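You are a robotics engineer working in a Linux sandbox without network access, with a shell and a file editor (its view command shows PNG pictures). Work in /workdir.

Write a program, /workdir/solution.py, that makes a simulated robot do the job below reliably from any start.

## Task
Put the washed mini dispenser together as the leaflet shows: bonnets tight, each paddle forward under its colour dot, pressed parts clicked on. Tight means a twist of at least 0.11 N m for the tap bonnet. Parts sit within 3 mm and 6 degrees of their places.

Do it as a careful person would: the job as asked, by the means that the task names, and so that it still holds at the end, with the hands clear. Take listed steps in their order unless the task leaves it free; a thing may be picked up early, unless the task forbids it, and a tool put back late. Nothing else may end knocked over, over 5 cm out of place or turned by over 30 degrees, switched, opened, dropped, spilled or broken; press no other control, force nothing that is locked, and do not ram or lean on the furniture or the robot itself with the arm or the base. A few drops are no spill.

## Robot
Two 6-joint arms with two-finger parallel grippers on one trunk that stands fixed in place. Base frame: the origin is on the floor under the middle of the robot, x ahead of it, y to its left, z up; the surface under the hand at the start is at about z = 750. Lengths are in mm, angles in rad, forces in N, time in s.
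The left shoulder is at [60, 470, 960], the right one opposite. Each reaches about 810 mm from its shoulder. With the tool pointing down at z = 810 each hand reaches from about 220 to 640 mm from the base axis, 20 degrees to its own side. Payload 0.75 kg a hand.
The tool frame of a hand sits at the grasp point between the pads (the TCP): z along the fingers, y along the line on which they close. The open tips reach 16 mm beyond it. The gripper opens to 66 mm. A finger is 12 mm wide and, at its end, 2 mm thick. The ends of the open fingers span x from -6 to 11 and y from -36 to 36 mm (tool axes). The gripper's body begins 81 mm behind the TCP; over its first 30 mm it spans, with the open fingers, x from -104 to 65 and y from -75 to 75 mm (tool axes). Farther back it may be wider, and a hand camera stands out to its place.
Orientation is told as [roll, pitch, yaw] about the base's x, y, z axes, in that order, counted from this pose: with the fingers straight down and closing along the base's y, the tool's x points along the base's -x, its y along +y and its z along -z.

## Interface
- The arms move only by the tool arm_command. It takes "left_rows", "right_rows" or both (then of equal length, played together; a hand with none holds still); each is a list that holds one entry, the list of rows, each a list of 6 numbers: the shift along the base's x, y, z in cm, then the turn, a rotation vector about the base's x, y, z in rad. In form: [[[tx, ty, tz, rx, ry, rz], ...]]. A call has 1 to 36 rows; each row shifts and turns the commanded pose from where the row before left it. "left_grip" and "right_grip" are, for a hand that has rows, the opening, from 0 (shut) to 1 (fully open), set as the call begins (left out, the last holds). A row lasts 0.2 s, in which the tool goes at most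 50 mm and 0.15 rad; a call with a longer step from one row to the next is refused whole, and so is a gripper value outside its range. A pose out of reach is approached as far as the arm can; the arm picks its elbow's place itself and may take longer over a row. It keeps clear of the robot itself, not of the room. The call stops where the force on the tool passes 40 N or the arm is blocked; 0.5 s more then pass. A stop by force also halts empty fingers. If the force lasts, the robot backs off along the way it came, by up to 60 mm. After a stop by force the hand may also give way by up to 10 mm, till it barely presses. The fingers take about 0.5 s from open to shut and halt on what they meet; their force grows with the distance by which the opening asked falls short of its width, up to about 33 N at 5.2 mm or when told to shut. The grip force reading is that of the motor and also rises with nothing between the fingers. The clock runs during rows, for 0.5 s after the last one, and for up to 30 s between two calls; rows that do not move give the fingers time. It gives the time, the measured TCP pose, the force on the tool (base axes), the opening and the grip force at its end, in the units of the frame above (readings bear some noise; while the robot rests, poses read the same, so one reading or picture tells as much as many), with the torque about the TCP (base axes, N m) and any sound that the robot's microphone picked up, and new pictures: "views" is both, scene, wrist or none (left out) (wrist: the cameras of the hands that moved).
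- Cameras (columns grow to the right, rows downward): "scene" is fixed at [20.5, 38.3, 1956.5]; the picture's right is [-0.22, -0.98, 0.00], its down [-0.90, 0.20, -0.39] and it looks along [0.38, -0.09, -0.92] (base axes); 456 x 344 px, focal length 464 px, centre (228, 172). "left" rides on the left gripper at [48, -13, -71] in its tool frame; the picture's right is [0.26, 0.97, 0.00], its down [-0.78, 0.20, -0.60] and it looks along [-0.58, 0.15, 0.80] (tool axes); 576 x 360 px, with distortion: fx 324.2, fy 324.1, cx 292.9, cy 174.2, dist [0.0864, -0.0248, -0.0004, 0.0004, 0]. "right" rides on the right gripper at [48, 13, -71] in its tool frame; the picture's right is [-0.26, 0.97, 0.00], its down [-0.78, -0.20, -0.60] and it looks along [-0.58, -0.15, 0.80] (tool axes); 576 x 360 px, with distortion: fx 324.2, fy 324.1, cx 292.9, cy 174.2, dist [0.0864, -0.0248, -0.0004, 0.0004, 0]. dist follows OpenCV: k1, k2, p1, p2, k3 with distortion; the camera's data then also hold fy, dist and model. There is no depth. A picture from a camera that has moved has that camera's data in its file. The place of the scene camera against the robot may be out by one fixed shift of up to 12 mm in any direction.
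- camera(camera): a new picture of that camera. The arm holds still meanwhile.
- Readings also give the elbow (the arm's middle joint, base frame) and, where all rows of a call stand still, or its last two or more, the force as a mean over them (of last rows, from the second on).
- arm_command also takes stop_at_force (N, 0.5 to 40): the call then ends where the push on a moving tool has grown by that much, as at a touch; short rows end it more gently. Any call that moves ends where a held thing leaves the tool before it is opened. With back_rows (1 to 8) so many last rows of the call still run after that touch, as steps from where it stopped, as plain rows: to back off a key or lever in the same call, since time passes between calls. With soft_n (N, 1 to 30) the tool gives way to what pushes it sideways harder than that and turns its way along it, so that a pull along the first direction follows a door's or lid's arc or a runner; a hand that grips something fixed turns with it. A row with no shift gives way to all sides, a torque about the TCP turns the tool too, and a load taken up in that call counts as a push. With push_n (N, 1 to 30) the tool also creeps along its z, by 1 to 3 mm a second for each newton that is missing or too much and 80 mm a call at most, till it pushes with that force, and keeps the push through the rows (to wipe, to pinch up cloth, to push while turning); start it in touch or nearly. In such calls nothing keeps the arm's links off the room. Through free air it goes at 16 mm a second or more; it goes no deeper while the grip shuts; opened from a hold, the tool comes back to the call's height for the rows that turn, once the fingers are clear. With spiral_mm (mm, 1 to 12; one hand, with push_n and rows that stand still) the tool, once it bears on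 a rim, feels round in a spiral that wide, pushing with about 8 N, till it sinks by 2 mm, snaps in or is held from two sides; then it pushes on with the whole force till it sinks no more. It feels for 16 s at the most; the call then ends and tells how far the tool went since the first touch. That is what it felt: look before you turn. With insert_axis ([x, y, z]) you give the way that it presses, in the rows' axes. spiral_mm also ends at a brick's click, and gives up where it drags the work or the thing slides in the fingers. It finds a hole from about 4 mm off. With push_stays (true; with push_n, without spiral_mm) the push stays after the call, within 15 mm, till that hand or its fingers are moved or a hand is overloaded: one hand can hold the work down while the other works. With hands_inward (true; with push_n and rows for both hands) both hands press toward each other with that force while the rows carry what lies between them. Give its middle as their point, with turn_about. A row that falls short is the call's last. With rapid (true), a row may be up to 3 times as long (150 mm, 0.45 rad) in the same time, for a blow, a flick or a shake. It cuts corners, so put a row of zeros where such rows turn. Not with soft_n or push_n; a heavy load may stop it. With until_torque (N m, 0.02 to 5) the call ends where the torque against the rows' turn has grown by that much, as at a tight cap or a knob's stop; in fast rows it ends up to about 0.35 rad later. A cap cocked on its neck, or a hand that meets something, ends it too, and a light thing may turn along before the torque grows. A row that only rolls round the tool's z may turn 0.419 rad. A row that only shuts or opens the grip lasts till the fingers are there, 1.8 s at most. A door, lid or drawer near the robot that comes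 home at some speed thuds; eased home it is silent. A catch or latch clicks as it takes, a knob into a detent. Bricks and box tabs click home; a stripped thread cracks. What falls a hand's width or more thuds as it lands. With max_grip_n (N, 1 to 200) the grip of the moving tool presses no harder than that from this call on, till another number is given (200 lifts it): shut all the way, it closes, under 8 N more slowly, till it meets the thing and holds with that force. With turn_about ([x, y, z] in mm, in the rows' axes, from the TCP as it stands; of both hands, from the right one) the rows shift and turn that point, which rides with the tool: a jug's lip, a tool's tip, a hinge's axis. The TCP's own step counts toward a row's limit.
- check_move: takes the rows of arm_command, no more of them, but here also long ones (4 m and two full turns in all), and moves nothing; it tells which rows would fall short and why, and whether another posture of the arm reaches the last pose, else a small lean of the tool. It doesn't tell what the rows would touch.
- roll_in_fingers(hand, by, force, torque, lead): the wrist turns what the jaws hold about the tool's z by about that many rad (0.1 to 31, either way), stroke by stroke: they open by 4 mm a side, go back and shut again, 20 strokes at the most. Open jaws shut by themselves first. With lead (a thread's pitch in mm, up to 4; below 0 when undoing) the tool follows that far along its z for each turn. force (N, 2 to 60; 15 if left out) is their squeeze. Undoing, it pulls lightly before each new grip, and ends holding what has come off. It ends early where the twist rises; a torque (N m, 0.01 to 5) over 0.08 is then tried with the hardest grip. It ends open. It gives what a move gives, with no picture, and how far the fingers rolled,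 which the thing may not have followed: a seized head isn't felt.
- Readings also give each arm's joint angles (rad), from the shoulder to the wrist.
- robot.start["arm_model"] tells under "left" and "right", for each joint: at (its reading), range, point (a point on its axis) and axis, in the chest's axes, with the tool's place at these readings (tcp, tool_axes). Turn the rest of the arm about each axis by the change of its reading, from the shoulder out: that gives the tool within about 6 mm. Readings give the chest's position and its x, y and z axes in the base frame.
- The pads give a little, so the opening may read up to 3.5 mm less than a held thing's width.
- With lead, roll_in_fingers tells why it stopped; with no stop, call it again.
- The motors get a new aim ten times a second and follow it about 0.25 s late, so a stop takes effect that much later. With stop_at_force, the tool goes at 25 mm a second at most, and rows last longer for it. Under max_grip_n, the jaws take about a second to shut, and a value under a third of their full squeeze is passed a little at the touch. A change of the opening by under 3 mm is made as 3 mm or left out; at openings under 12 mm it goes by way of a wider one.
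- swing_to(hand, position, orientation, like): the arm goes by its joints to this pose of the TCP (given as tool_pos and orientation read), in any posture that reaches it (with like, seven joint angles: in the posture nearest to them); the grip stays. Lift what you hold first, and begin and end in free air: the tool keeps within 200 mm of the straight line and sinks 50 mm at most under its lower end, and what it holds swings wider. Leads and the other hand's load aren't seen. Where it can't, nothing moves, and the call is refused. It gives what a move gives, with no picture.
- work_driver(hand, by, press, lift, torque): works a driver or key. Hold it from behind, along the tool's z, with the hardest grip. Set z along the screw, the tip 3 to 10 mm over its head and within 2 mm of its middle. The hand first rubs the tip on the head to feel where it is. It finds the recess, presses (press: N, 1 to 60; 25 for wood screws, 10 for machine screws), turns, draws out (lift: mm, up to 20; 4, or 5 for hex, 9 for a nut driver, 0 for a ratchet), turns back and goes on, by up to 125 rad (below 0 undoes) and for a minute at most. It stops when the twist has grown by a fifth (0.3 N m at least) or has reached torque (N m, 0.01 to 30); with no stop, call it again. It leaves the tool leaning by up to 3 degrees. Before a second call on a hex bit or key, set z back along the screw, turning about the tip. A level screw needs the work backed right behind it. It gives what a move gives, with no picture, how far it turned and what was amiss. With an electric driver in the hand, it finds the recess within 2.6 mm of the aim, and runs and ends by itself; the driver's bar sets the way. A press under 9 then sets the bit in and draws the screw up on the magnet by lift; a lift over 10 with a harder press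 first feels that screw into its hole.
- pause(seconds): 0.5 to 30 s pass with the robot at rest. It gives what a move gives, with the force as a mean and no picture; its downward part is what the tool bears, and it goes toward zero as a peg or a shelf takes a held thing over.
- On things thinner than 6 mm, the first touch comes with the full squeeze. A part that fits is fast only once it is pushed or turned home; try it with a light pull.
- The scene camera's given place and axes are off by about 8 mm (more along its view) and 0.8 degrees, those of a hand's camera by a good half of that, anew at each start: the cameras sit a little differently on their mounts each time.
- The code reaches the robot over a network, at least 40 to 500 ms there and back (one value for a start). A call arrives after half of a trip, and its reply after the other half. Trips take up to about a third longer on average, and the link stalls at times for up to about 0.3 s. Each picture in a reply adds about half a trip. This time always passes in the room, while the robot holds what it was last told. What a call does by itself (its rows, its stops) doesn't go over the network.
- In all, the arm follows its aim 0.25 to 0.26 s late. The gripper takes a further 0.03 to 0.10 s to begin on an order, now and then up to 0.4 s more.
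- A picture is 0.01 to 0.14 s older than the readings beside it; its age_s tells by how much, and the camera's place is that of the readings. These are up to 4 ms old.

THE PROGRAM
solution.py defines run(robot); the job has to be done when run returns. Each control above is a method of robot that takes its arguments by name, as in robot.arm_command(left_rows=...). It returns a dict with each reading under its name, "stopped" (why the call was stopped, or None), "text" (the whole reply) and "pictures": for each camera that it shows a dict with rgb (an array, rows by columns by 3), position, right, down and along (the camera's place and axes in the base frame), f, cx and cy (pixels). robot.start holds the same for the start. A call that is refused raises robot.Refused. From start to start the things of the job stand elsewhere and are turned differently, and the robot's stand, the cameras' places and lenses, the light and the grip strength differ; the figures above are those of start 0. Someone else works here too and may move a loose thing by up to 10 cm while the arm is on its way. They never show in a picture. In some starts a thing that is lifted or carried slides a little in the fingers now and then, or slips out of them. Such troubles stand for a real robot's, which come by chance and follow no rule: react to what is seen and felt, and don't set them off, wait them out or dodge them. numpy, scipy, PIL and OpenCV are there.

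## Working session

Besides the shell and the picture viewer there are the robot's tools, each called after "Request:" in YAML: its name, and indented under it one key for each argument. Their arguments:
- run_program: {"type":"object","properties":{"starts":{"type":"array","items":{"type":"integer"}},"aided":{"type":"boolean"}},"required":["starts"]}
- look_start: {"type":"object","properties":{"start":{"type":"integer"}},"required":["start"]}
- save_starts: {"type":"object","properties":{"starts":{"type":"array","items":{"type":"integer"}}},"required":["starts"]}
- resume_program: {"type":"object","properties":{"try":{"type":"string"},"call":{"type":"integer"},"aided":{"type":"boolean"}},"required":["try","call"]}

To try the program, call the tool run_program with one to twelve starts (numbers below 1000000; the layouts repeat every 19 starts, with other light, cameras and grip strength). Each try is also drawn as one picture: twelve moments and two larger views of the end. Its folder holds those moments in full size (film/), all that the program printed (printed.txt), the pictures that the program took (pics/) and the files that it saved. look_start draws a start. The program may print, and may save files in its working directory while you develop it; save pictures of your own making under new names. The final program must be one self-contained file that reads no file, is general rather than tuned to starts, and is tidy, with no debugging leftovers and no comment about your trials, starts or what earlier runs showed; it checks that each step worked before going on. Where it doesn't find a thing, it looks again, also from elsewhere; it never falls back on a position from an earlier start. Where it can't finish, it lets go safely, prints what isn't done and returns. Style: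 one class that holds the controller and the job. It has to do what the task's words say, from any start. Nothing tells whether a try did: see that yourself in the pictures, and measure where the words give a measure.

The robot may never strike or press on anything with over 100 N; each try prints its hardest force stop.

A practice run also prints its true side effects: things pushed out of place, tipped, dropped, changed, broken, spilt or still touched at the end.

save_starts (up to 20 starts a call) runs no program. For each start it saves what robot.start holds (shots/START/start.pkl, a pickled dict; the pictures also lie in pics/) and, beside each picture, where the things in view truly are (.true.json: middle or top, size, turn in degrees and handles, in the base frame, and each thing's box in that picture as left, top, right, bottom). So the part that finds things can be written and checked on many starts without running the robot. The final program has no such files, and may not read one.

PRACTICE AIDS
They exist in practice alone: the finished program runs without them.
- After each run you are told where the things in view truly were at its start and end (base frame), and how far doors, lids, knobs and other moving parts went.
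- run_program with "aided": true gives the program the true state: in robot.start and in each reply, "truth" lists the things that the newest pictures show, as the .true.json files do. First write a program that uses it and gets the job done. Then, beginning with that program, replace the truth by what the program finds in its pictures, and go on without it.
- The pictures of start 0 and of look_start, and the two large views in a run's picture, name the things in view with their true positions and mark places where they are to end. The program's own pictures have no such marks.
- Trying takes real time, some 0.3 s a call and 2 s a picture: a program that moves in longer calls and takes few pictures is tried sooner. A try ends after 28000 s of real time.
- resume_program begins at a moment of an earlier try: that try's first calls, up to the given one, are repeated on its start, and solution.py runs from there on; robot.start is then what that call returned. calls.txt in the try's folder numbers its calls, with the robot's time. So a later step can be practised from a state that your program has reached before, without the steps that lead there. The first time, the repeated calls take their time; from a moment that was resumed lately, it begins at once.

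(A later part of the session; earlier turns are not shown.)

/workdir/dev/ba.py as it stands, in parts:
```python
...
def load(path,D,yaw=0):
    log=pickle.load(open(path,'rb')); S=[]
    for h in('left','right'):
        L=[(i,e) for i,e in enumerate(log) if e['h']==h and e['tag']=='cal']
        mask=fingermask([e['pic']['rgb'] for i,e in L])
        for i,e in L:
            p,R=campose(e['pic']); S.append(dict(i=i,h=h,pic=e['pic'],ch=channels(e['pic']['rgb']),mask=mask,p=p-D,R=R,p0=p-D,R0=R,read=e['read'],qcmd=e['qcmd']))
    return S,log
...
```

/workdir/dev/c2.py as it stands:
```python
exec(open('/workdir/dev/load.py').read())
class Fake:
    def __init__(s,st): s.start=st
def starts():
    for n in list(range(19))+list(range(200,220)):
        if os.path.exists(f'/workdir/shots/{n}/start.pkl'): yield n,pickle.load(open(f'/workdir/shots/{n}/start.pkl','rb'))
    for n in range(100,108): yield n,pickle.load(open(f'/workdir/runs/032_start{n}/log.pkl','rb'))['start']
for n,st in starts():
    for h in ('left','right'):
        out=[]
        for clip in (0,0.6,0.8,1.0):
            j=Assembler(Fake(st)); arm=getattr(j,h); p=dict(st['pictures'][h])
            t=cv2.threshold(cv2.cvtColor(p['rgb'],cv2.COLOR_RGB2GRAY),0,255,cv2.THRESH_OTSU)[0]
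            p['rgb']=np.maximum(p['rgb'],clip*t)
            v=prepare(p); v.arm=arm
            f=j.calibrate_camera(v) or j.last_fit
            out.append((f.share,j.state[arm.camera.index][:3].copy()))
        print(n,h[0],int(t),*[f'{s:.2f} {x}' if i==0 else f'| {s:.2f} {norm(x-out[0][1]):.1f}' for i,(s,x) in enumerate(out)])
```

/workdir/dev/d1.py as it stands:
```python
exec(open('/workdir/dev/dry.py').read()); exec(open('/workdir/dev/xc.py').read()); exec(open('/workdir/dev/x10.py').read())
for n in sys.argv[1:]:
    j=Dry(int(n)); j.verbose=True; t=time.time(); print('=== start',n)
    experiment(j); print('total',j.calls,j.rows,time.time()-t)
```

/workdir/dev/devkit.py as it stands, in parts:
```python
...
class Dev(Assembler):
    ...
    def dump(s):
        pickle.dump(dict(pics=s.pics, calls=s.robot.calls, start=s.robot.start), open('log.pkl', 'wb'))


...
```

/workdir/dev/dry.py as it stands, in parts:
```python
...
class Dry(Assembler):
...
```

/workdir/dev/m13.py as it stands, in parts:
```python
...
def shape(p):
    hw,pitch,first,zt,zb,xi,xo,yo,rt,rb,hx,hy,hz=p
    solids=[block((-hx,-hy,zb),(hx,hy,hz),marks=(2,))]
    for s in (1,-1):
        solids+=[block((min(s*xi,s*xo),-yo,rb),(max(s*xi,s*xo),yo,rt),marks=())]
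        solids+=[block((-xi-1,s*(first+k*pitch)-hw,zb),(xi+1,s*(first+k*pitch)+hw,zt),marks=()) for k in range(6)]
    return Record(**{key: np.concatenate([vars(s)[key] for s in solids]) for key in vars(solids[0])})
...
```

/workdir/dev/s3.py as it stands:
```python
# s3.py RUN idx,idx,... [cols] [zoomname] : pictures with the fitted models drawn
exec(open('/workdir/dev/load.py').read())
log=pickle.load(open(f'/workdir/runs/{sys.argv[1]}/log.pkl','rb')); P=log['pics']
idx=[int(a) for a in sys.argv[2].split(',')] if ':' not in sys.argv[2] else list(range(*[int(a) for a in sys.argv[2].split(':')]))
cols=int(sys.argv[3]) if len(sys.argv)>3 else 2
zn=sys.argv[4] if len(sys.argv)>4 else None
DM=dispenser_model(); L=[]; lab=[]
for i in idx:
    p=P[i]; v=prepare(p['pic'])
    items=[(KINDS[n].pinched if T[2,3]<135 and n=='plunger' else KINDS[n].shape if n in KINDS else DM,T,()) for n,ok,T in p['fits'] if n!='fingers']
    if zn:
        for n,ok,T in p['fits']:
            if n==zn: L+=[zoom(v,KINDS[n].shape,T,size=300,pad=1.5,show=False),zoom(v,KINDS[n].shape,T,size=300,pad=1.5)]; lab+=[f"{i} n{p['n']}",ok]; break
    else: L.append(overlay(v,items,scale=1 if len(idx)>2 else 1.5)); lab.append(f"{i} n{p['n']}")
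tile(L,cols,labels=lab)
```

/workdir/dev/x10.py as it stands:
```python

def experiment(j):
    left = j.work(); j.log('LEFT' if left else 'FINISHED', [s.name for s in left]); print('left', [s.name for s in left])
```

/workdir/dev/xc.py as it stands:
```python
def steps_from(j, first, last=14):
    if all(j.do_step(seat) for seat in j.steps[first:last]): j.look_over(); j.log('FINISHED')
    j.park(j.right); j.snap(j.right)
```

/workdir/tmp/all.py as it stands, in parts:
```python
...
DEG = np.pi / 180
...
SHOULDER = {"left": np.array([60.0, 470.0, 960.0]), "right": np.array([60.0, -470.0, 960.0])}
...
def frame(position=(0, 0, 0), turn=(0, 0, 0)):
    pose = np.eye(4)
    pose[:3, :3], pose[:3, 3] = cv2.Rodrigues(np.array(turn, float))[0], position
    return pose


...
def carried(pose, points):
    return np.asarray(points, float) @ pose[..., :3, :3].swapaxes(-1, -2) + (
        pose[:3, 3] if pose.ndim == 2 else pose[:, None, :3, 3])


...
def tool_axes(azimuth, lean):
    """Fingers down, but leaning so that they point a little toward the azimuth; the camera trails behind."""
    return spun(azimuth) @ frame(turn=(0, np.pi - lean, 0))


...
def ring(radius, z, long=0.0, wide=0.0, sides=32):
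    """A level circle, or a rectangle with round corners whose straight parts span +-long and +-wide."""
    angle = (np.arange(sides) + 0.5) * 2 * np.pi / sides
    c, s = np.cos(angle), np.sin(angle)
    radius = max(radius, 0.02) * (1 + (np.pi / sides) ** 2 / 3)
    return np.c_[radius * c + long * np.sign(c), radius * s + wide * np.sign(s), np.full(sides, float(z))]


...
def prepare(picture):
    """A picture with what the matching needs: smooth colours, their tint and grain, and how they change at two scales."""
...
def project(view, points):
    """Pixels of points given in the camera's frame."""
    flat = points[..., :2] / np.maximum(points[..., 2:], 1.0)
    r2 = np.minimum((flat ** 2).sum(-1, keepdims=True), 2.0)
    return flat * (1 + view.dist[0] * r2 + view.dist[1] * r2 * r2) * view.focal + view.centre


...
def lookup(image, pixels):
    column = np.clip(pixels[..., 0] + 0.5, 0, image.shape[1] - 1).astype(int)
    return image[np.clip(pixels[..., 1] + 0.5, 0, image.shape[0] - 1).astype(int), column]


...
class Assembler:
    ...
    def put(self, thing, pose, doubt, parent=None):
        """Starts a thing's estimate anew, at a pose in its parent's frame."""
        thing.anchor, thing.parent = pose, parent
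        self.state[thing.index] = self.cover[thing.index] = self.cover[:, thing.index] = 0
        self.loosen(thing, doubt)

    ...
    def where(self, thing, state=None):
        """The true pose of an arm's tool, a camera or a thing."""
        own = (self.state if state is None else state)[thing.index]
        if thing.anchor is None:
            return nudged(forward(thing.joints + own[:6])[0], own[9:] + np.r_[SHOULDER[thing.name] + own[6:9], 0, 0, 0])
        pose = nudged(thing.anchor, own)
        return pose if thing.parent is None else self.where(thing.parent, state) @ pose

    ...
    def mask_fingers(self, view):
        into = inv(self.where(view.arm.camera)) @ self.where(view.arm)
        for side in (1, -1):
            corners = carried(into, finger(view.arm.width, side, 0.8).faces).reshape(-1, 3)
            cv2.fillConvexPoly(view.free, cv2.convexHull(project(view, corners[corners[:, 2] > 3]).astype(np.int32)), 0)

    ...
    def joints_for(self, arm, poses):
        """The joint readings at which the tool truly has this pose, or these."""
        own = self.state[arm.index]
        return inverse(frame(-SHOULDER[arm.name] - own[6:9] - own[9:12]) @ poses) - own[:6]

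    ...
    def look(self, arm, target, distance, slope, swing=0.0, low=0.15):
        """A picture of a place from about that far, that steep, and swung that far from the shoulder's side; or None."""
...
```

View /workdir/tmp/a.png

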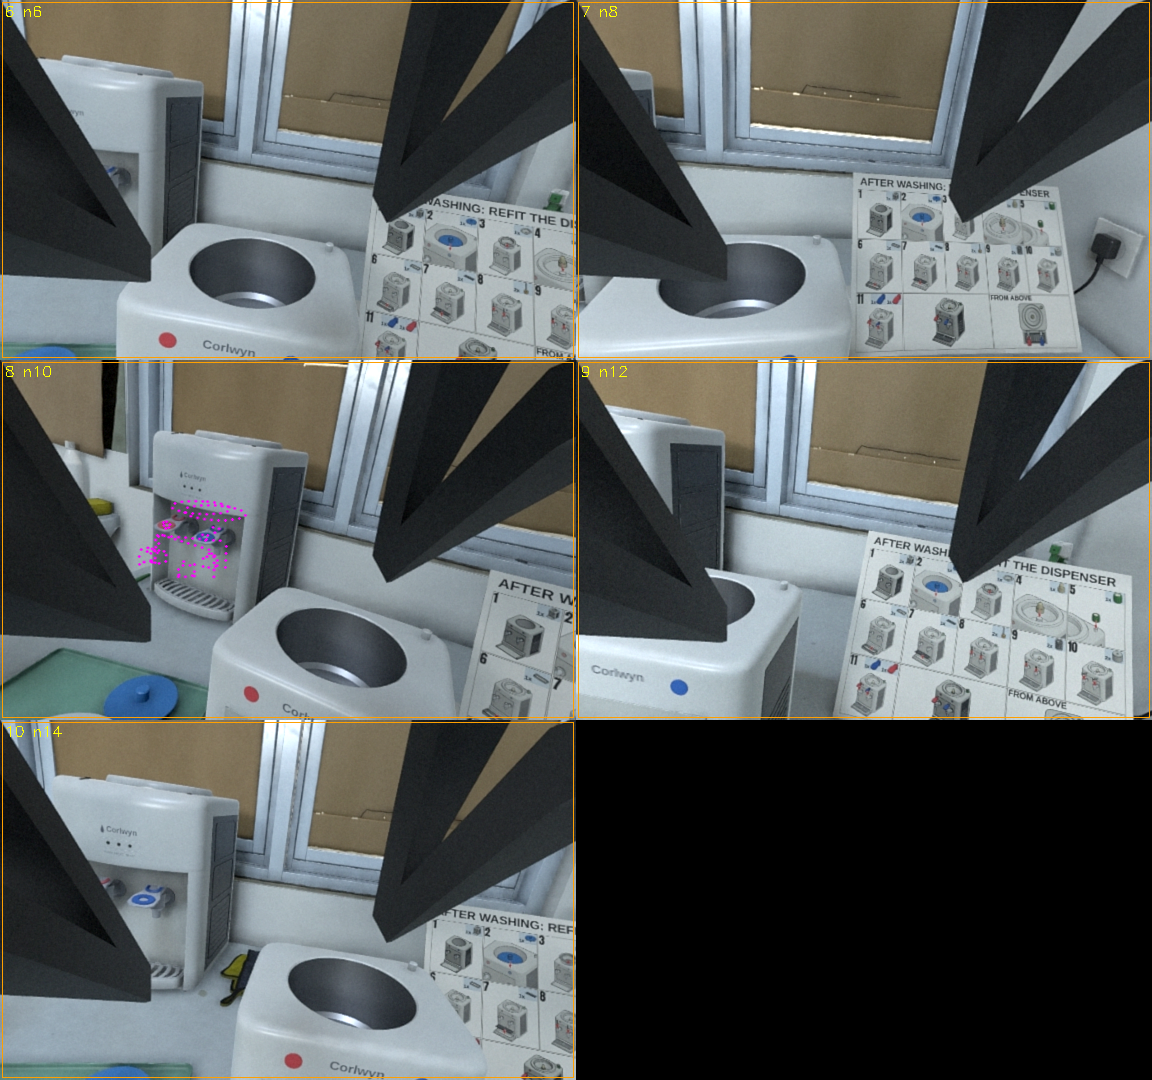

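```bash
cd /workdir && cat dev/g6.py; grep -n "plunger" runs/034_start119/dev.txt | head -20 | cut -c1-200; python3 dev/s3.py 034_start119 74,76,77,82 2
```

```text
# search of one part in logged survey pictures
exec(open('/workdir/dev/c2.py').read().split('for n,st in starts')[0])
def restore(st,p,skip):
    j=Assembler(Fake(st)); arm=getattr(j,p['h']); arm.width=p['width']; arm.joints=p['joints']
    arm.anchor=p['tool']; arm.camera.anchor=inv(p['tool'])@p['cam']; j.state[:]=0; j.cover*=1e-4
    arm.index=arm.index[:6]
    for i,T in p['things'].items():
        if j.things[i].name not in skip: j.put(j.things[i],T,doubts(.5,.5,.1,.1))
    j.put(j.surroundings,frame(p['things'][0][:3,3]),doubts(.1,.1,.1,.1))
    v=prepare(p['pic']); v.arm=arm; j.mask_fingers(v)
    bright = v.tint[v.smooth[..., 1] > np.median(v.smooth[..., 1])]
    return j,v
if __name__=='__main__':
  name=sys.argv[1]
  for run in sys.argv[2:]:
    log=pickle.load(open(f'/workdir/runs/{run}/log.pkl','rb')); st=log['start']
    P=[(i,p) for i,p in enumerate(log['pics']) if p['h']=='right' and p['tag']=='' and 1 in p['things']]
    W=[p for p in log['pics'] if p['h']=='right' and p['tag']=='' and 1 not in p['things']][2:]
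    vs=[prepare(p['pic']) for p in W]; white=np.mean([np.median(v.tint[v.smooth[..., 1] > np.median(v.smooth[..., 1])],axis=0) for v in vs],0)
    for i,p in P:
        j,v=restore(st,p,[name]); v.arm.white=white; part=[q for q in j.parts if q.name==name][0]; t=time.time(); j.last_fit=None
        ok=j.search(v,part); tr=[u for u in p['truth'] or [] if name in u['name']]
        print(run,i,ok,f'{time.time()-t:.1f}s',*( [f'{j.last_fit.share:.2f}',j.last_fit.count,j.where(part)[:3,3],round(heading(j.where(part)[:2,0])/DEG)] if ok else []),[(u['centre'],u['yaw']) for u in tr])
22:[20 64s] pic 13 right plunger OK share 0.98 n 53 surprise 0.5 step [-0.12 -0.4   0.03 -0.75 -0.4  -0.29]
412:[250 716s] STEP 6 plunger
413:[250 717s] plan right plunger lean 0 here 3.8 there 3.9 q [ 0.82  0.44  1.29  0.03  1.44 -0.04]
415:[252 723s] pic 68 right plunger OK share 0.96 n 70 surprise 0.7 step [ 0.58 -0.13  0.44 -0.02  0.12  0.09]
420:[258 733s] pic 69 right plunger OK share 0.91 n 54 surprise 1.5 step [-0.01 -0.51  0.83  0.22 -0.8   0.74]
426:[260 743s] pic 70 right plunger OK share 0.95 n 55 surprise 1.1 step [-0.06 -0.32  0.57  0.28 -0.09  0.15]
431:[263 750s] pic 71 right plunger OK share 0.93 n 55 surprise 0.6 step [ 0.   -0.18  0.3   0.2   0.1  -0.05]
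438:[273 769s] pic 72 right plunger OK share 0.83 n 53 surprise 1.2 step [-0.34 -0.86 -0.92 -0.63  0.1   0.06]
439:[273 769s] pic 72 right plunger OK share 0.81 n 54 surprise 1.0 step [-0.24 -0.54 -1.46 -0.86  0.23  0.16]
440:[273 769s] pic 72 right plunger OK share 0.83 n 52 surprise 3.4 step [ -0.95   6.18 -11.52  -9.1   -0.3   -0.21]
441:[273 769s] misfit plunger [-0.21  0.45  0.22 -0.52 -0.37 -0.11] False <[373.0, -118.0, 926.0] yaw -58.0 tilt 0 z [900.0, 952.0]> <[468.0, -156.0, 870.0] yaw -84.0 tilt 0 z [750.0, 989.0]>
442:[273 769s] CHECKPOINT done 6 plunger 273
443:[273 769s] STEP 7 plunger
484:[313 854s] misfit plunger [-0.22  0.45  0.22 -0.51 -0.38 -0.11] True <[293.0, -323.0, 780.0] yaw -90.0 tilt 0 z [754.0, 806.0]> <[468.0, -156.0, 870.0] yaw -84.0 tilt 0 z [750.0, 989.0]>
485:[313 854s] LEFT ['plunger', 'spring', 'spring', 'bonnet', 'bonnet', 'red paddle', 'blue paddle']
```

View /workdir/tmp/a.png

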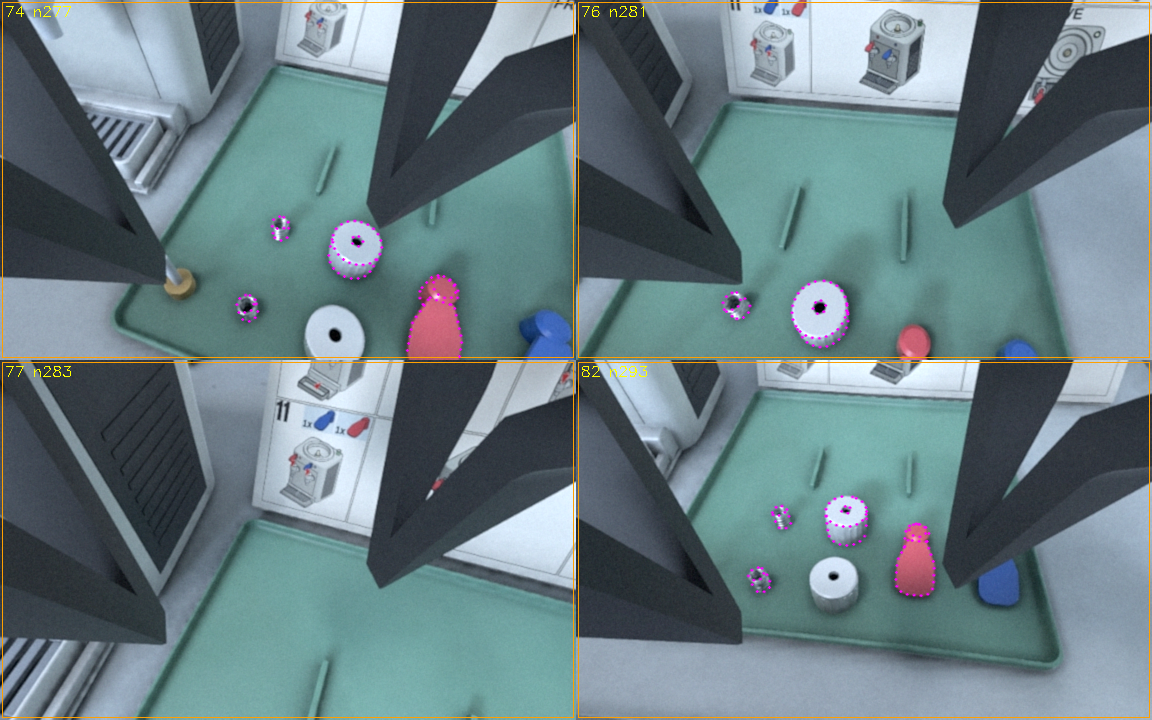

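```bash
cd /workdir && cat dev/load.py dev/dry.py dev/dall.sh; sed -n 1,25p dev/c2.py; ls shots
```

```text
import sys,glob,pickle,time,os
os.environ.setdefault('OMP_NUM_THREADS','1')
sys.path.insert(0,'/workdir/dev')
SRC=''.join(open(f).read() for f in sorted(glob.glob('/workdir/src/[a-y]_*.py')))
open('/workdir/tmp/all.py','w').write(SRC)
exec(compile(SRC,'/workdir/tmp/all.py','exec'))
np.set_printoptions(linewidth=200,suppress=True,precision=2)
DG=np.array([1,1,1,57.3,57.3,57.3])
def overlay(view,items,box=None,scale=2,rot=True,gain=True,dots=True):
    """items: (shape, pose in camera, blockers)"""
    im=view.rgb.copy()
    if box is None: box=(0,0,576,360)
    x0,y0,x1,y1=[int(v) for v in box]; x0=max(x0,0);y0=max(y0,0)
    im=im[y0:y1,x0:x1]
    if gain: im=255*np.clip(im/np.percentile(im,99.7),0,1)**0.85
    fr=view.free[y0:y1,x0:x1]; im[(fr==0)&(cv2.dilate(fr,np.ones((3,3)))>0)]=(255,160,0)
    im=cv2.resize(im.astype(np.uint8),None,fx=scale,fy=scale,interpolation=cv2.INTER_CUBIC)
    for sh,T,bl in items:
        P,_=outline(view,sh,T,bl,count=900,spacing=max(7/scale,1.2))
        for u in project(view,P): cv2.circle(im,np.int32(((u-[x0,y0]+.5)*scale-.5)*16),13,(255,0,255),-1,cv2.LINE_AA,4)
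    return np.ascontiguousarray(im[::-1,::-1]) if rot else im
def zoom(view,sh,T,bl=(),size=380,pad=1.25,show=True):
    u=project(view,carried(T,sh.points)); c=(u.min(0)+u.max(0))/2; h=max((u.max(0)-u.min(0)).max()/2*pad,14)
    return overlay(view,[(sh,T,bl)] if show else [],(*(c-h),*(c+h)),size/(2*h))
def tile(L,cols,out='/workdir/tmp/a.png',labels=None):
    h=max(i.shape[0] for i in L); w=max(i.shape[1] for i in L)
    S=np.zeros(((len(L)+cols-1)//cols*h,cols*w,3),np.uint8)
    for i,im in enumerate(L):
        S[i//cols*h:i//cols*h+im.shape[0],i%cols*w:i%cols*w+im.shape[1]]=im
        if labels: cv2.putText(S,str(labels[i]),(i%cols*w+4,i//cols*h+16),0,0.5,(255,255,0),1)
    cv2.imwrite(out,S[...,::-1])
# kinematic dry run: perfect arm, perfect sight
exec(open('/workdir/dev/load.py').read())
import json
NAMES={'tank baffle':'baffle','bottle collar':'collar','bottle spike':'spike','air filter':'filter','drip pan':'pan','drip grille':'grille','tap plunger':'plunger','tap spring':'spring','tap bonnet':'bonnet','red paddle':'red paddle','blue paddle':'blue paddle'}
NOMINAL=[('pan',(62,-295)),('grille',(-24,-295)),('plunger',(-158,-183)),('plunger',(-96,-183)),('spring',(-158,-233)),('spring',(-96,-233)),('bonnet',(-158,-289)),('bonnet',(-96,-289)),('red paddle',(-106,-347)),('blue paddle',(-106,-407)),('collar',(-100,250)),('baffle',(40,240)),('spike',(-105,385)),('filter',(5,375))]
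class Fake:
    Refused=Exception
    def __init__(s,n): s.start=pickle.load(open(f'/workdir/shots/{n}/start.pkl','rb'))
class Dry(Assembler):
    verbose=False
    def __init__(s,n,shift=(0,0)):
        super().__init__(Fake(n)); s.calls=0; s.rows=0; s.reply=dict(s.reply,left_gripper_force=0,left_grip_force=9,right_grip_force=9); s.seen={}
        T=[]
        for f in glob.glob(f'/workdir/shots/{n}/pics/*.true.json'):
            t=json.load(open(f)); t=t if isinstance(t,list) else t['things']
            T+=[u for u in t if not any(u['name']==v['name'] and norm(np.subtract(u['centre'],v['centre']))<5 for v in T)]
        d=[t for t in T if t['name']=='mini dispenser'][0]; sh=np.r_[shift,0]
        s.D=frame(np.r_[d['centre'][:2],TABLE]+sh)@spun((d['yaw']+90)*DEG)
        for p in s.parts:
            c=[t for t in T if NAMES.get(t['name'])==p.name]
            if c:
                t=c[0]; T.remove(t); pose=frame(np.r_[t['centre'][:2],TRAY_FLOOR+p.kind.floor]+sh)@spun((t['yaw']+90)*DEG)
                if 'paddle' in p.name: pose=pose@frame((19.5,0,0))
            else:
                for nm,xy in NOMINAL:
                    pose=frame(s.D[:3,3]+[*xy,4+p.kind.floor])
                    if nm==p.name and all(norm(pose[:2,3]-q[:2,3])>25 for q in s.seen.values()): break
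            s.seen[p.number]=pose
    def log(s,*a):
        if s.verbose: print('   ',*a)
    def state_of(s,*a): pass
    def true(s,*a): return ''
    def checkpoint(s,*a): pass
    def take_view(s,arm): return Record(arm=arm,tint=np.zeros((2,2,2)),smooth=np.arange(12.).reshape(2,2,3))
    def snap(s,arm,grip=None):
        if grip is not None: arm.width=grip
        s.calls+=1; return s.take_view(arm)
    def observe(s,view,thing,*a,**k): return True
    def track(s,*a,**k): return True
    def review(s,view,things): return []
    def shown(s,*a): return 0
    def spot_dispenser(s,view): s.put(s.dispenser,s.D,np.ones(6)); return True
    def search(s,view,part): s.put(part,s.seen[part.number],np.ones(6)); return True
    def adapt(s,*a): pass
    def send(s,arm,steps,grip=None,**o):
        s.calls+=1; s.rows+=len(steps); a=np.array(steps); assert norm(a[:,:3],axis=1).max()<50 and norm(a[:,3:],axis=1).max()<.15
        if getattr(s,'part',None): s.reply[arm.name+'_torque']=[0,0,.4*(s.misfit(*s.part)[2]<0.01 and grip==0)]
        if grip is not None:
            near=[p for p in s.parts if p.anchor is not None and norm(carried(s.where(p),[p.kind.hold,p.kind.hold*[-1,-1,1]])-carried(s.where(arm),PINCH),axis=1).min()<9]
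            arm.width=max(grip,max(p.kind.width for p in near)-1 if near else 0)
        return True
    def follow(s,arm,path,force=None,**o):
        r=super().follow(arm,path,force,**o); arm.joints=np.array(path[-1]); return r
    def screw(s,part,seat):
        s.reply['stopped']=None; s.reply['right_torque']=s.reply['left_torque']=[0,0,0]; s.part=(part,seat); super().screw(part,seat); s.part=None
    def calibrate_camera(s,arm): s.park(arm)
    def press(s,part,seat):
        super().press(part,seat); part.anchor=seat.pose.copy()
    def do_step(s,seat):
        k=[q is seat for q in s.steps].index(True); s.log('STEP',k,seat.name); ok=super().do_step(seat)
        if not ok: s.log('FAILED',k)
        return ok
    def steer(s,arm,point,place,force=None,**o):
        for _ in range(3):
            q=arm.joints.copy(); q[FINE]+=np.linalg.solve(s.leverage(arm,q,point)[:,FINE],place-carried(s.where(arm),point)); arm.joints=q
        s.calls+=1; s.rows+=6
        if force is not None and force[2]<-15: s.fast=True
        return True
#!/bin/bash
# dry runs of these layouts, two at a time
cd /workdir; echo "$@" | tr ' ' '\n' | xargs -P2 -I{} sh -c 'timeout 500 python3 dev/d1.py {} > tmp/dry/{}.txt 2>&1'
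for n in "$@"; do echo $n $(grep -m1 "FAILED\|FINISHED\|Error" tmp/dry/$n.txt) $(tail -1 tmp/dry/$n.txt | cut -c1-20); awk '/STEP/{s=$2} /plan right/{p=$0} /relay/{printf "   step %s %s\n", s, $0} /at grasp/{ if (s==5||s>11) printf "   step %s %s\n", s, p}' tmp/dry/$n.txt | sed 's/  */ /g' | cut -c1-130; done
exec(open('/workdir/dev/load.py').read())
class Fake:
    def __init__(s,st): s.start=st
def starts():
    for n in list(range(19))+list(range(200,220)):
        if os.path.exists(f'/workdir/shots/{n}/start.pkl'): yield n,pickle.load(open(f'/workdir/shots/{n}/start.pkl','rb'))
    for n in range(100,108): yield n,pickle.load(open(f'/workdir/runs/032_start{n}/log.pkl','rb'))['start']
for n,st in starts():
    for h in ('left','right'):
        out=[]
        for clip in (0,0.6,0.8,1.0):
            j=Assembler(Fake(st)); arm=getattr(j,h); p=dict(st['pictures'][h])
            t=cv2.threshold(cv2.cvtColor(p['rgb'],cv2.COLOR_RGB2GRAY),0,255,cv2.THRESH_OTSU)[0]
            p['rgb']=np.maximum(p['rgb'],clip*t)
            v=prepare(p); v.arm=arm
            f=j.calibrate_camera(v) or j.last_fit
            out.append((f.share,j.state[arm.camera.index][:3].copy()))
        print(n,h[0],int(t),*[f'{s:.2f} {x}' if i==0 else f'| {s:.2f} {norm(x-out[0][1]):.1f}' for i,(s,x) in enumerate(out)])
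0
1
10
11
12
13
14
15
16
17
18
2
200
201
202
203
204
205
206
207
208
209
210
211
212
213
214
215
216
217
218
219
3
4
5
6
7
8
9
```

```bash
cd /workdir && cat dev/d1.py; cat > dev/cov.py <<'E'
exec(open('/workdir/dev/dry.py').read())
side=sys.argv[1]
sg=-1 if side=='right' else 1
cands=[(x,sg*y,10) for x in (-200,-170,-140,-110,-70,-30,10,50,90) for y in (180,220,260,300,340,380,420)]
tests=np.array([(x,sg*y,4) for x in range(-175,90,22) for y in range(165,425,22)],float)
body=np.r_[ring(10,0,sides=6),ring(6,50 if side=='right' else 35,sides=4)]
out={}
for n in range(19):
    j=Dry(n); arm=getattr(j,side); j.put(j.dispenser,j.D,np.ones(6)); j.put(j.surroundings,frame(j.D[:3,3]),np.ones(6))
    for a in (j.left,j.right): a.joints=j.joints_for(a, frame((300, 450 * np.sign(SHOULDER[a.name][1]), 1080)) @ tool_axes(0, 0.2))
    def travel(arm,goal,**o): arm.joints=goal; return True
    j.travel=travel
    v=prepare(j.robot.start['pictures'][side]); v.arm=arm; arm.width=66; j.mask_fingers(v)
    M=[]
    for c in cands:
        if j.look(arm,carried(j.where(j.surroundings),c),250,62*DEG) is None: M.append(np.zeros(len(tests),bool)); continue
        into=inv(j.where(arm.camera))@j.where(j.surroundings)
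        P=carried(into,(tests[:,None]+body).reshape(-1,3)); ok=(lookup(v.free,project(v,P))>0)&(norm(P,axis=1)<315)&(P[:,2]>40)
        M.append(ok.reshape(len(tests),-1).all(1))
    out[n]=np.array(M)
pickle.dump((cands,tests,out),open(f'/workdir/tmp/cov_{side}.pkl','wb'))
E
(python3 dev/cov.py right & python3 dev/cov.py left; wait) 2>&1 | tail; cat > dev/cov2.py <<'E'
import pickle,sys,numpy as np
for side in ('right','left'):
    cands,tests,out=pickle.load(open(f'/workdir/tmp/cov_{side}.pkl','rb'))
    M=np.concatenate([out[n] for n in out],1); cnt=np.zeros(M.shape[1]); print(side,'coverable',M.any(0).mean())
    for k in range(9):
        w=np.where(cnt==0,1,np.where(cnt==1,0.15,0.02)); b=(M*w).sum(1).argmax(); cnt+=M[b]
        print(cands[b],'once %.3f twice %.3f'%((cnt>0).mean(),(cnt>1).mean()))
E
python3 dev/cov2.py
```

```text
exec(open('/workdir/dev/dry.py').read()); exec(open('/workdir/dev/xc.py').read()); exec(open('/workdir/dev/x10.py').read())
for n in sys.argv[1:]:
    j=Dry(int(n)); j.verbose=True; t=time.time(); print('=== start',n)
    experiment(j); print('total',j.calls,j.rows,time.time()-t)
right coverable 1.0
(10, -260, 10) once 0.367 twice 0.000
(-110, -260, 10) once 0.665 twice 0.058
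(-110, -380, 10) once 0.809 twice 0.192
(50, -380, 10) once 0.916 twice 0.290
(-110, -220, 10) once 0.953 twice 0.497
(50, -220, 10) once 0.977 twice 0.715
(-170, -260, 10) once 0.993 twice 0.802
(-30, -260, 10) once 0.998 twice 0.848
(10, -380, 10) once 0.998 twice 0.906
left coverable 1.0
(-30, 260, 10) once 0.400 twice 0.000
(-110, 300, 10) once 0.646 twice 0.120
(50, 260, 10) once 0.821 twice 0.254
(-110, 380, 10) once 0.897 twice 0.419
(-110, 220, 10) once 0.949 twice 0.553
(50, 380, 10) once 0.992 twice 0.683
(50, 220, 10) once 0.995 twice 0.789
(-140, 340, 10) once 0.998 twice 0.879
(-140, 260, 10) once 1.000 twice 0.925
```

```bash
cd /workdir && for r in 108 120 116; do echo == $r; grep "grille\| pan " runs/034_start$r/dev.txt | grep -v "spot\|plan\|seen\|lower\|settled" | cut -c1-220 | sed 's/  */ /g' | tail -22; done
```

```text
== 108
[517 2165s] pic 114 right pan OK share 0.89 n 229 surprise 1.3 step [ 0.41 -0.26 -0.7 0.01 -0.01 0.09]
[517 2165s] pic 114 right pan OK share 0.89 n 232 surprise 0.6 step [ 0.44 -0.29 -0.65 -0.02 -0.01 0.11]
[517 2165s] pic 114 right pan OK share 0.89 n 232 surprise 0.2 step [ 0.45 -0.29 -0.73 0.03 0.03 0.15]
[517 2165s] pic 114 right grille OK share 0.70 n 420 surprise 0.5 step [ 0.13 0.08 -0.03 -0.05 0. 0.01]
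[517 2165s] pic 114 right grille NO share 0.70 n 426 surprise 0.6 step [ 0.04 0.28 -0.12 -0.12 0.01 -0.07]
[517 2165s] pic 114 right grille NO share 0.59 n 428 surprise 1.0 step [4.08 0.99 2.15 0.07 0. 0.44]
[532 2242s] pic 118 right pan OK share 0.93 n 234 surprise 2.6 step [ 1.29 -0.23 -0.98 -0.01 -0.15 0.18]
[532 2242s] pic 118 right pan OK share 0.94 n 234 surprise 1.2 step [ 1.35 -0.26 -0.76 -0.2 -0.16 0.11]
[532 2242s] pic 118 right grille NO share 0.67 n 440 surprise 0.4 step [ 0.1 0.06 -0.07 -0.05 0.04 -0.02]
[532 2243s] pic 118 right grille NO share 0.65 n 442 surprise 0.5 step [ 0.06 0.16 -0.16 -0.1 0.08 -0.1 ]
[532 2243s] pic 118 right grille OK share 0.71 n 426 surprise 1.0 step [ 2.93 -1.33 -2.75 -0.38 0.38 0.3 ]
[585 2459s] pic 128 right pan OK share 0.96 n 256 surprise 1.8 step [ 0.91 -0.13 -0.37 -0.05 0.02 0.12]
[585 2460s] pic 128 right grille NO share 0.64 n 456 surprise 1.3 step [ 0.31 -0.08 -0.49 0.13 0.1 -0.22]
[585 2460s] pic 128 right grille NO share 0.68 n 444 surprise 1.1 step [ 0.66 -0.26 -0.82 0.04 0.16 -0.33]
[585 2460s] pic 128 right grille NO share 0.61 n 437 surprise 1.6 step [-7.37 -0.87 -0.96 0.64 -0.1 0.13]
[638 2646s] pic 140 right pan OK share 0.93 n 256 surprise 0.8 step [ 0.08 -0.23 -0.35 0.02 -0.02 0.01]
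[638 2646s] pic 140 right grille NO share 0.69 n 448 surprise 1.0 step [ 0.19 -0.13 -0.42 0.03 -0.02 -0.21]
[638 2647s] pic 140 right grille OK share 0.70 n 435 surprise 0.3 step [ 0.12 -0.17 -0.13 -0.03 -0.08 -0.14]
[638 2647s] pic 140 right grille NO share 0.61 n 455 surprise 1.7 step [3.06 4.56 4.54 0.42 0.12 0.02]
[641 2658s] misfit pan [-1.3 0.49 -0.68 -0.46 0.14 -0.35] True <[417.0, -132.0, 770.0] yaw -101.0 tilt 0 z [758.0, 782.0]> <[505.0, -150.0, 870.0] yaw -101.0 tilt 0 z [750.0, 989.0]>
[641 2658s] misfit grille [-4.32 -1. 0.66 -0.5 -0.82 -0.8 ] True <[416.0, -132.0, 783.0] yaw -102.0 tilt 0 z [776.0, 790.0]> <[505.0, -150.0, 870.0] yaw -101.0 tilt 0 z [750.0, 989.0]>
[641 2658s] LEFT ['grille']
== 120
[284 830s] pic 72 right grille OK share 0.92 n 261 surprise 0.4 step [-0. -0. -0. 0.02 -0.05 0.06]
[287 837s] pic 73 right pan OK share 0.96 n 121 surprise 1.8 step [ 0.1 -0.6 -0.21 0.05 0.1 -0.06]
[287 837s] pic 73 right grille OK share 0.92 n 258 surprise 1.1 step [-0. 0. -0.11 0.01 -0.02 0.13]
[298 859s] pic 74 right grille OK share 0.90 n 389 surprise 0.9 step [ 0.23 0.34 -0.86 -0.44 0.15 0.06]
[298 859s] misfit grille [-0.95 -0.34 0.5 -0.03 0.09 -0.44] False <[488.0, -42.0, 783.0] yaw 84.0 tilt 0 z [776.0, 790.0]> <[578.0, -51.0, 870.0] yaw -95.0 tilt 0 z [750.0, 989.0]>
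[300 865s] pic 75 right pan OK share 0.87 n 267 surprise 2.4 step [-0.91 -0.78 -0.77 0.03 -0.26 0.05]
[300 865s] pic 75 right pan OK share 0.89 n 266 surprise 1.5 step [-1.03 -0.91 -0.52 -0.11 -0.34 0.1 ]
[300 866s] pic 75 right pan OK share 0.91 n 267 surprise 1.4 step [-1.42 -0.29 -0.87 -0.7 -0.92 -0.68]
[300 866s] pic 75 right grille NO share 0.69 n 448 surprise 0.7 step [ 0.12 0.24 0.15 -0.18 0.06 -0.13]
[300 866s] pic 75 right grille OK share 0.73 n 434 surprise 2.5 step [ 2.65 -1.54 -2.13 -0.03 0.26 0.05]
[300 866s] pic 75 right grille NO share 0.70 n 416 surprise 2.3 step [-5.95 -4.76 -7.8 0.09 0.7 0.1 ]
[302 873s] misfit pan [-0.51 0.73 -0.75 -0.55 -0.17 -0.29] False <[489.0, -43.0, 770.0] yaw -96.0 tilt 0 z [758.0, 782.0]> <[578.0, -51.0, 870.0] yaw -95.0 tilt 0 z [750.0, 989.0]>
[302 873s] CHECKPOINT done 5 grille 302
[605 2525s] pic 131 right pan OK share 0.85 n 259 surprise 1.0 step [-0.31 -0.12 -0.15 -0.03 0.05 -0.17]
[605 2526s] pic 131 right pan OK share 0.85 n 259 surprise 0.9 step [-0.38 -0.08 -0.18 -0.09 0.03 -0.29]
[605 2526s] pic 131 right pan OK share 0.88 n 260 surprise 1.2 step [-0.64 0.55 -0.67 -0.64 -0.48 -0.91]
[605 2526s] pic 131 right grille OK share 0.71 n 432 surprise 0.7 step [ 0.15 0.02 -0.24 -0.01 0.16 0.03]
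[605 2526s] pic 131 right grille OK share 0.71 n 434 surprise 0.7 step [ 0.2 0.05 -0.45 -0.05 0.23 0.01]
[605 2526s] pic 131 right grille OK share 0.77 n 427 surprise 2.7 step [-11.17 -0.83 -3.36 -0.99 0.52 -0.41]
[608 2539s] misfit pan [-0.66 0.28 -0.8 -0.56 -0.06 -0.19] True <[487.0, -46.0, 770.0] yaw -94.0 tilt 0 z [758.0, 782.0]> <[576.0, -53.0, 870.0] yaw -94.0 tilt 0 z [750.0, 989.0]>
[608 2539s] misfit grille [-4.87 0.35 0.2 0.14 -0.17 -0.11] True <[486.0, -46.0, 783.0] yaw 86.0 tilt 0 z [776.0, 790.0]> <[576.0, -53.0, 870.0] yaw -94.0 tilt 0 z [750.0, 989.0]>
[608 2539s] LEFT ['grille']
== 116
[608 2666s] pic 133 right pan OK share 0.86 n 219 surprise 1.6 step [ 0.11 -1.48 1.27 0.5 -0.94 -0.78]
[608 2666s] pic 133 right grille NO share 0.52 n 435 surprise 3.1 step [ 0.58 1.11 -0.31 0.51 -0.33 0.07]
[608 2666s] pic 133 right grille NO share 0.64 n 444 surprise 1.8 step [ 0.96 1.43 1.63 -0.11 0.08 0.18]
[608 2666s] pic 133 right grille NO share 0.69 n 445 surprise 2.1 step [ 1. 2.02 0.91 -1.78 0.94 0.49]
[628 2726s] pic 138 right pan OK share 0.86 n 221 surprise 0.5 step [-0.03 -0.01 -0.2 0.08 -0.08 -0.09]
[628 2726s] pic 138 right pan OK share 0.88 n 218 surprise 0.4 step [-0.06 -0.06 -0.14 0.1 -0.1 -0.12]
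[628 2726s] pic 138 right pan OK share 0.89 n 210 surprise 0.4 step [-0.22 -0.27 0.05 0.21 -0.28 -0.25]
[628 2726s] pic 138 right grille NO share 0.53 n 433 surprise 3.0 step [ 0.52 0.93 0.01 0.31 -0.16 0.09]
[628 2726s] pic 138 right grille NO share 0.66 n 455 surprise 1.8 step [ 0.85 1.38 1.93 -0.17 0.12 0.1 ]
[628 2726s] pic 138 right grille NO share 0.63 n 452 surprise 1.5 step [ 0.95 1.74 1.81 -1.23 0.66 0.34]
[649 2783s] pic 143 right pan OK share 0.86 n 216 surprise 0.3 step [-0.06 -0.02 -0.07 0. -0.05 -0.07]
[649 2783s] pic 143 right pan OK share 0.86 n 222 surprise 0.3 step [-0.04 0.01 -0.1 -0.01 -0.06 -0.08]
[649 2783s] pic 143 right pan OK share 0.89 n 208 surprise 0.4 step [-0.27 -0.23 -0. 0.19 -0.33 -0.24]
[649 2784s] pic 143 right grille NO share 0.52 n 436 surprise 3.0 step [ 0.49 0.84 0.21 0.23 -0.13 0.08]
[649 2784s] pic 143 right grille NO share 0.65 n 447 surprise 1.8 step [ 0.91 1.34 1.9 -0.09 0.09 0.11]
[649 2784s] pic 143 right grille NO share 0.63 n 454 surprise 2.1 step [ 0.26 3.15 -2.41 -0.74 0.39 -0.18]
[700 2981s] pic 155 right pan OK share 0.90 n 223 surprise 0.3 step [ 0.12 0. -0.1 0.03 -0.06 0.02]
[700 2981s] pic 155 right grille NO share 0.52 n 441 surprise 2.9 step [ 0.48 0.78 0.23 0.18 -0.09 0.06]
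[700 2981s] pic 155 right grille NO share 0.62 n 456 surprise 1.8 step [ 0.79 1.39 1.85 -0.1 0.08 0.09]
[700 2981s] pic 155 right grille NO share 0.63 n 460 surprise 1.6 step [ 0.94 1.85 1.23 -1.25 0.65 0.44]
[703 2995s] misfit pan [ 0.88 0.54 -3.4 -0.55 0.8 -0.74] True <[371.0, 21.0, 770.0] yaw -96.0 tilt 0 z [758.0, 782.0]> <[461.0, 12.0, 870.0] yaw -96.0 tilt 0 z [750.0, 989.0]>
[703 2995s] misfit grille [-0.75 -0.75 -0.3 0.46 -0.24 -0.96] True <[371.0, 21.0, 783.0] yaw 83.0 tilt 0 z [776.0, 790.0]> <[461.0, 12.0, 870.0] yaw -96.0 tilt 0 z [750.0, 989.0]>
```

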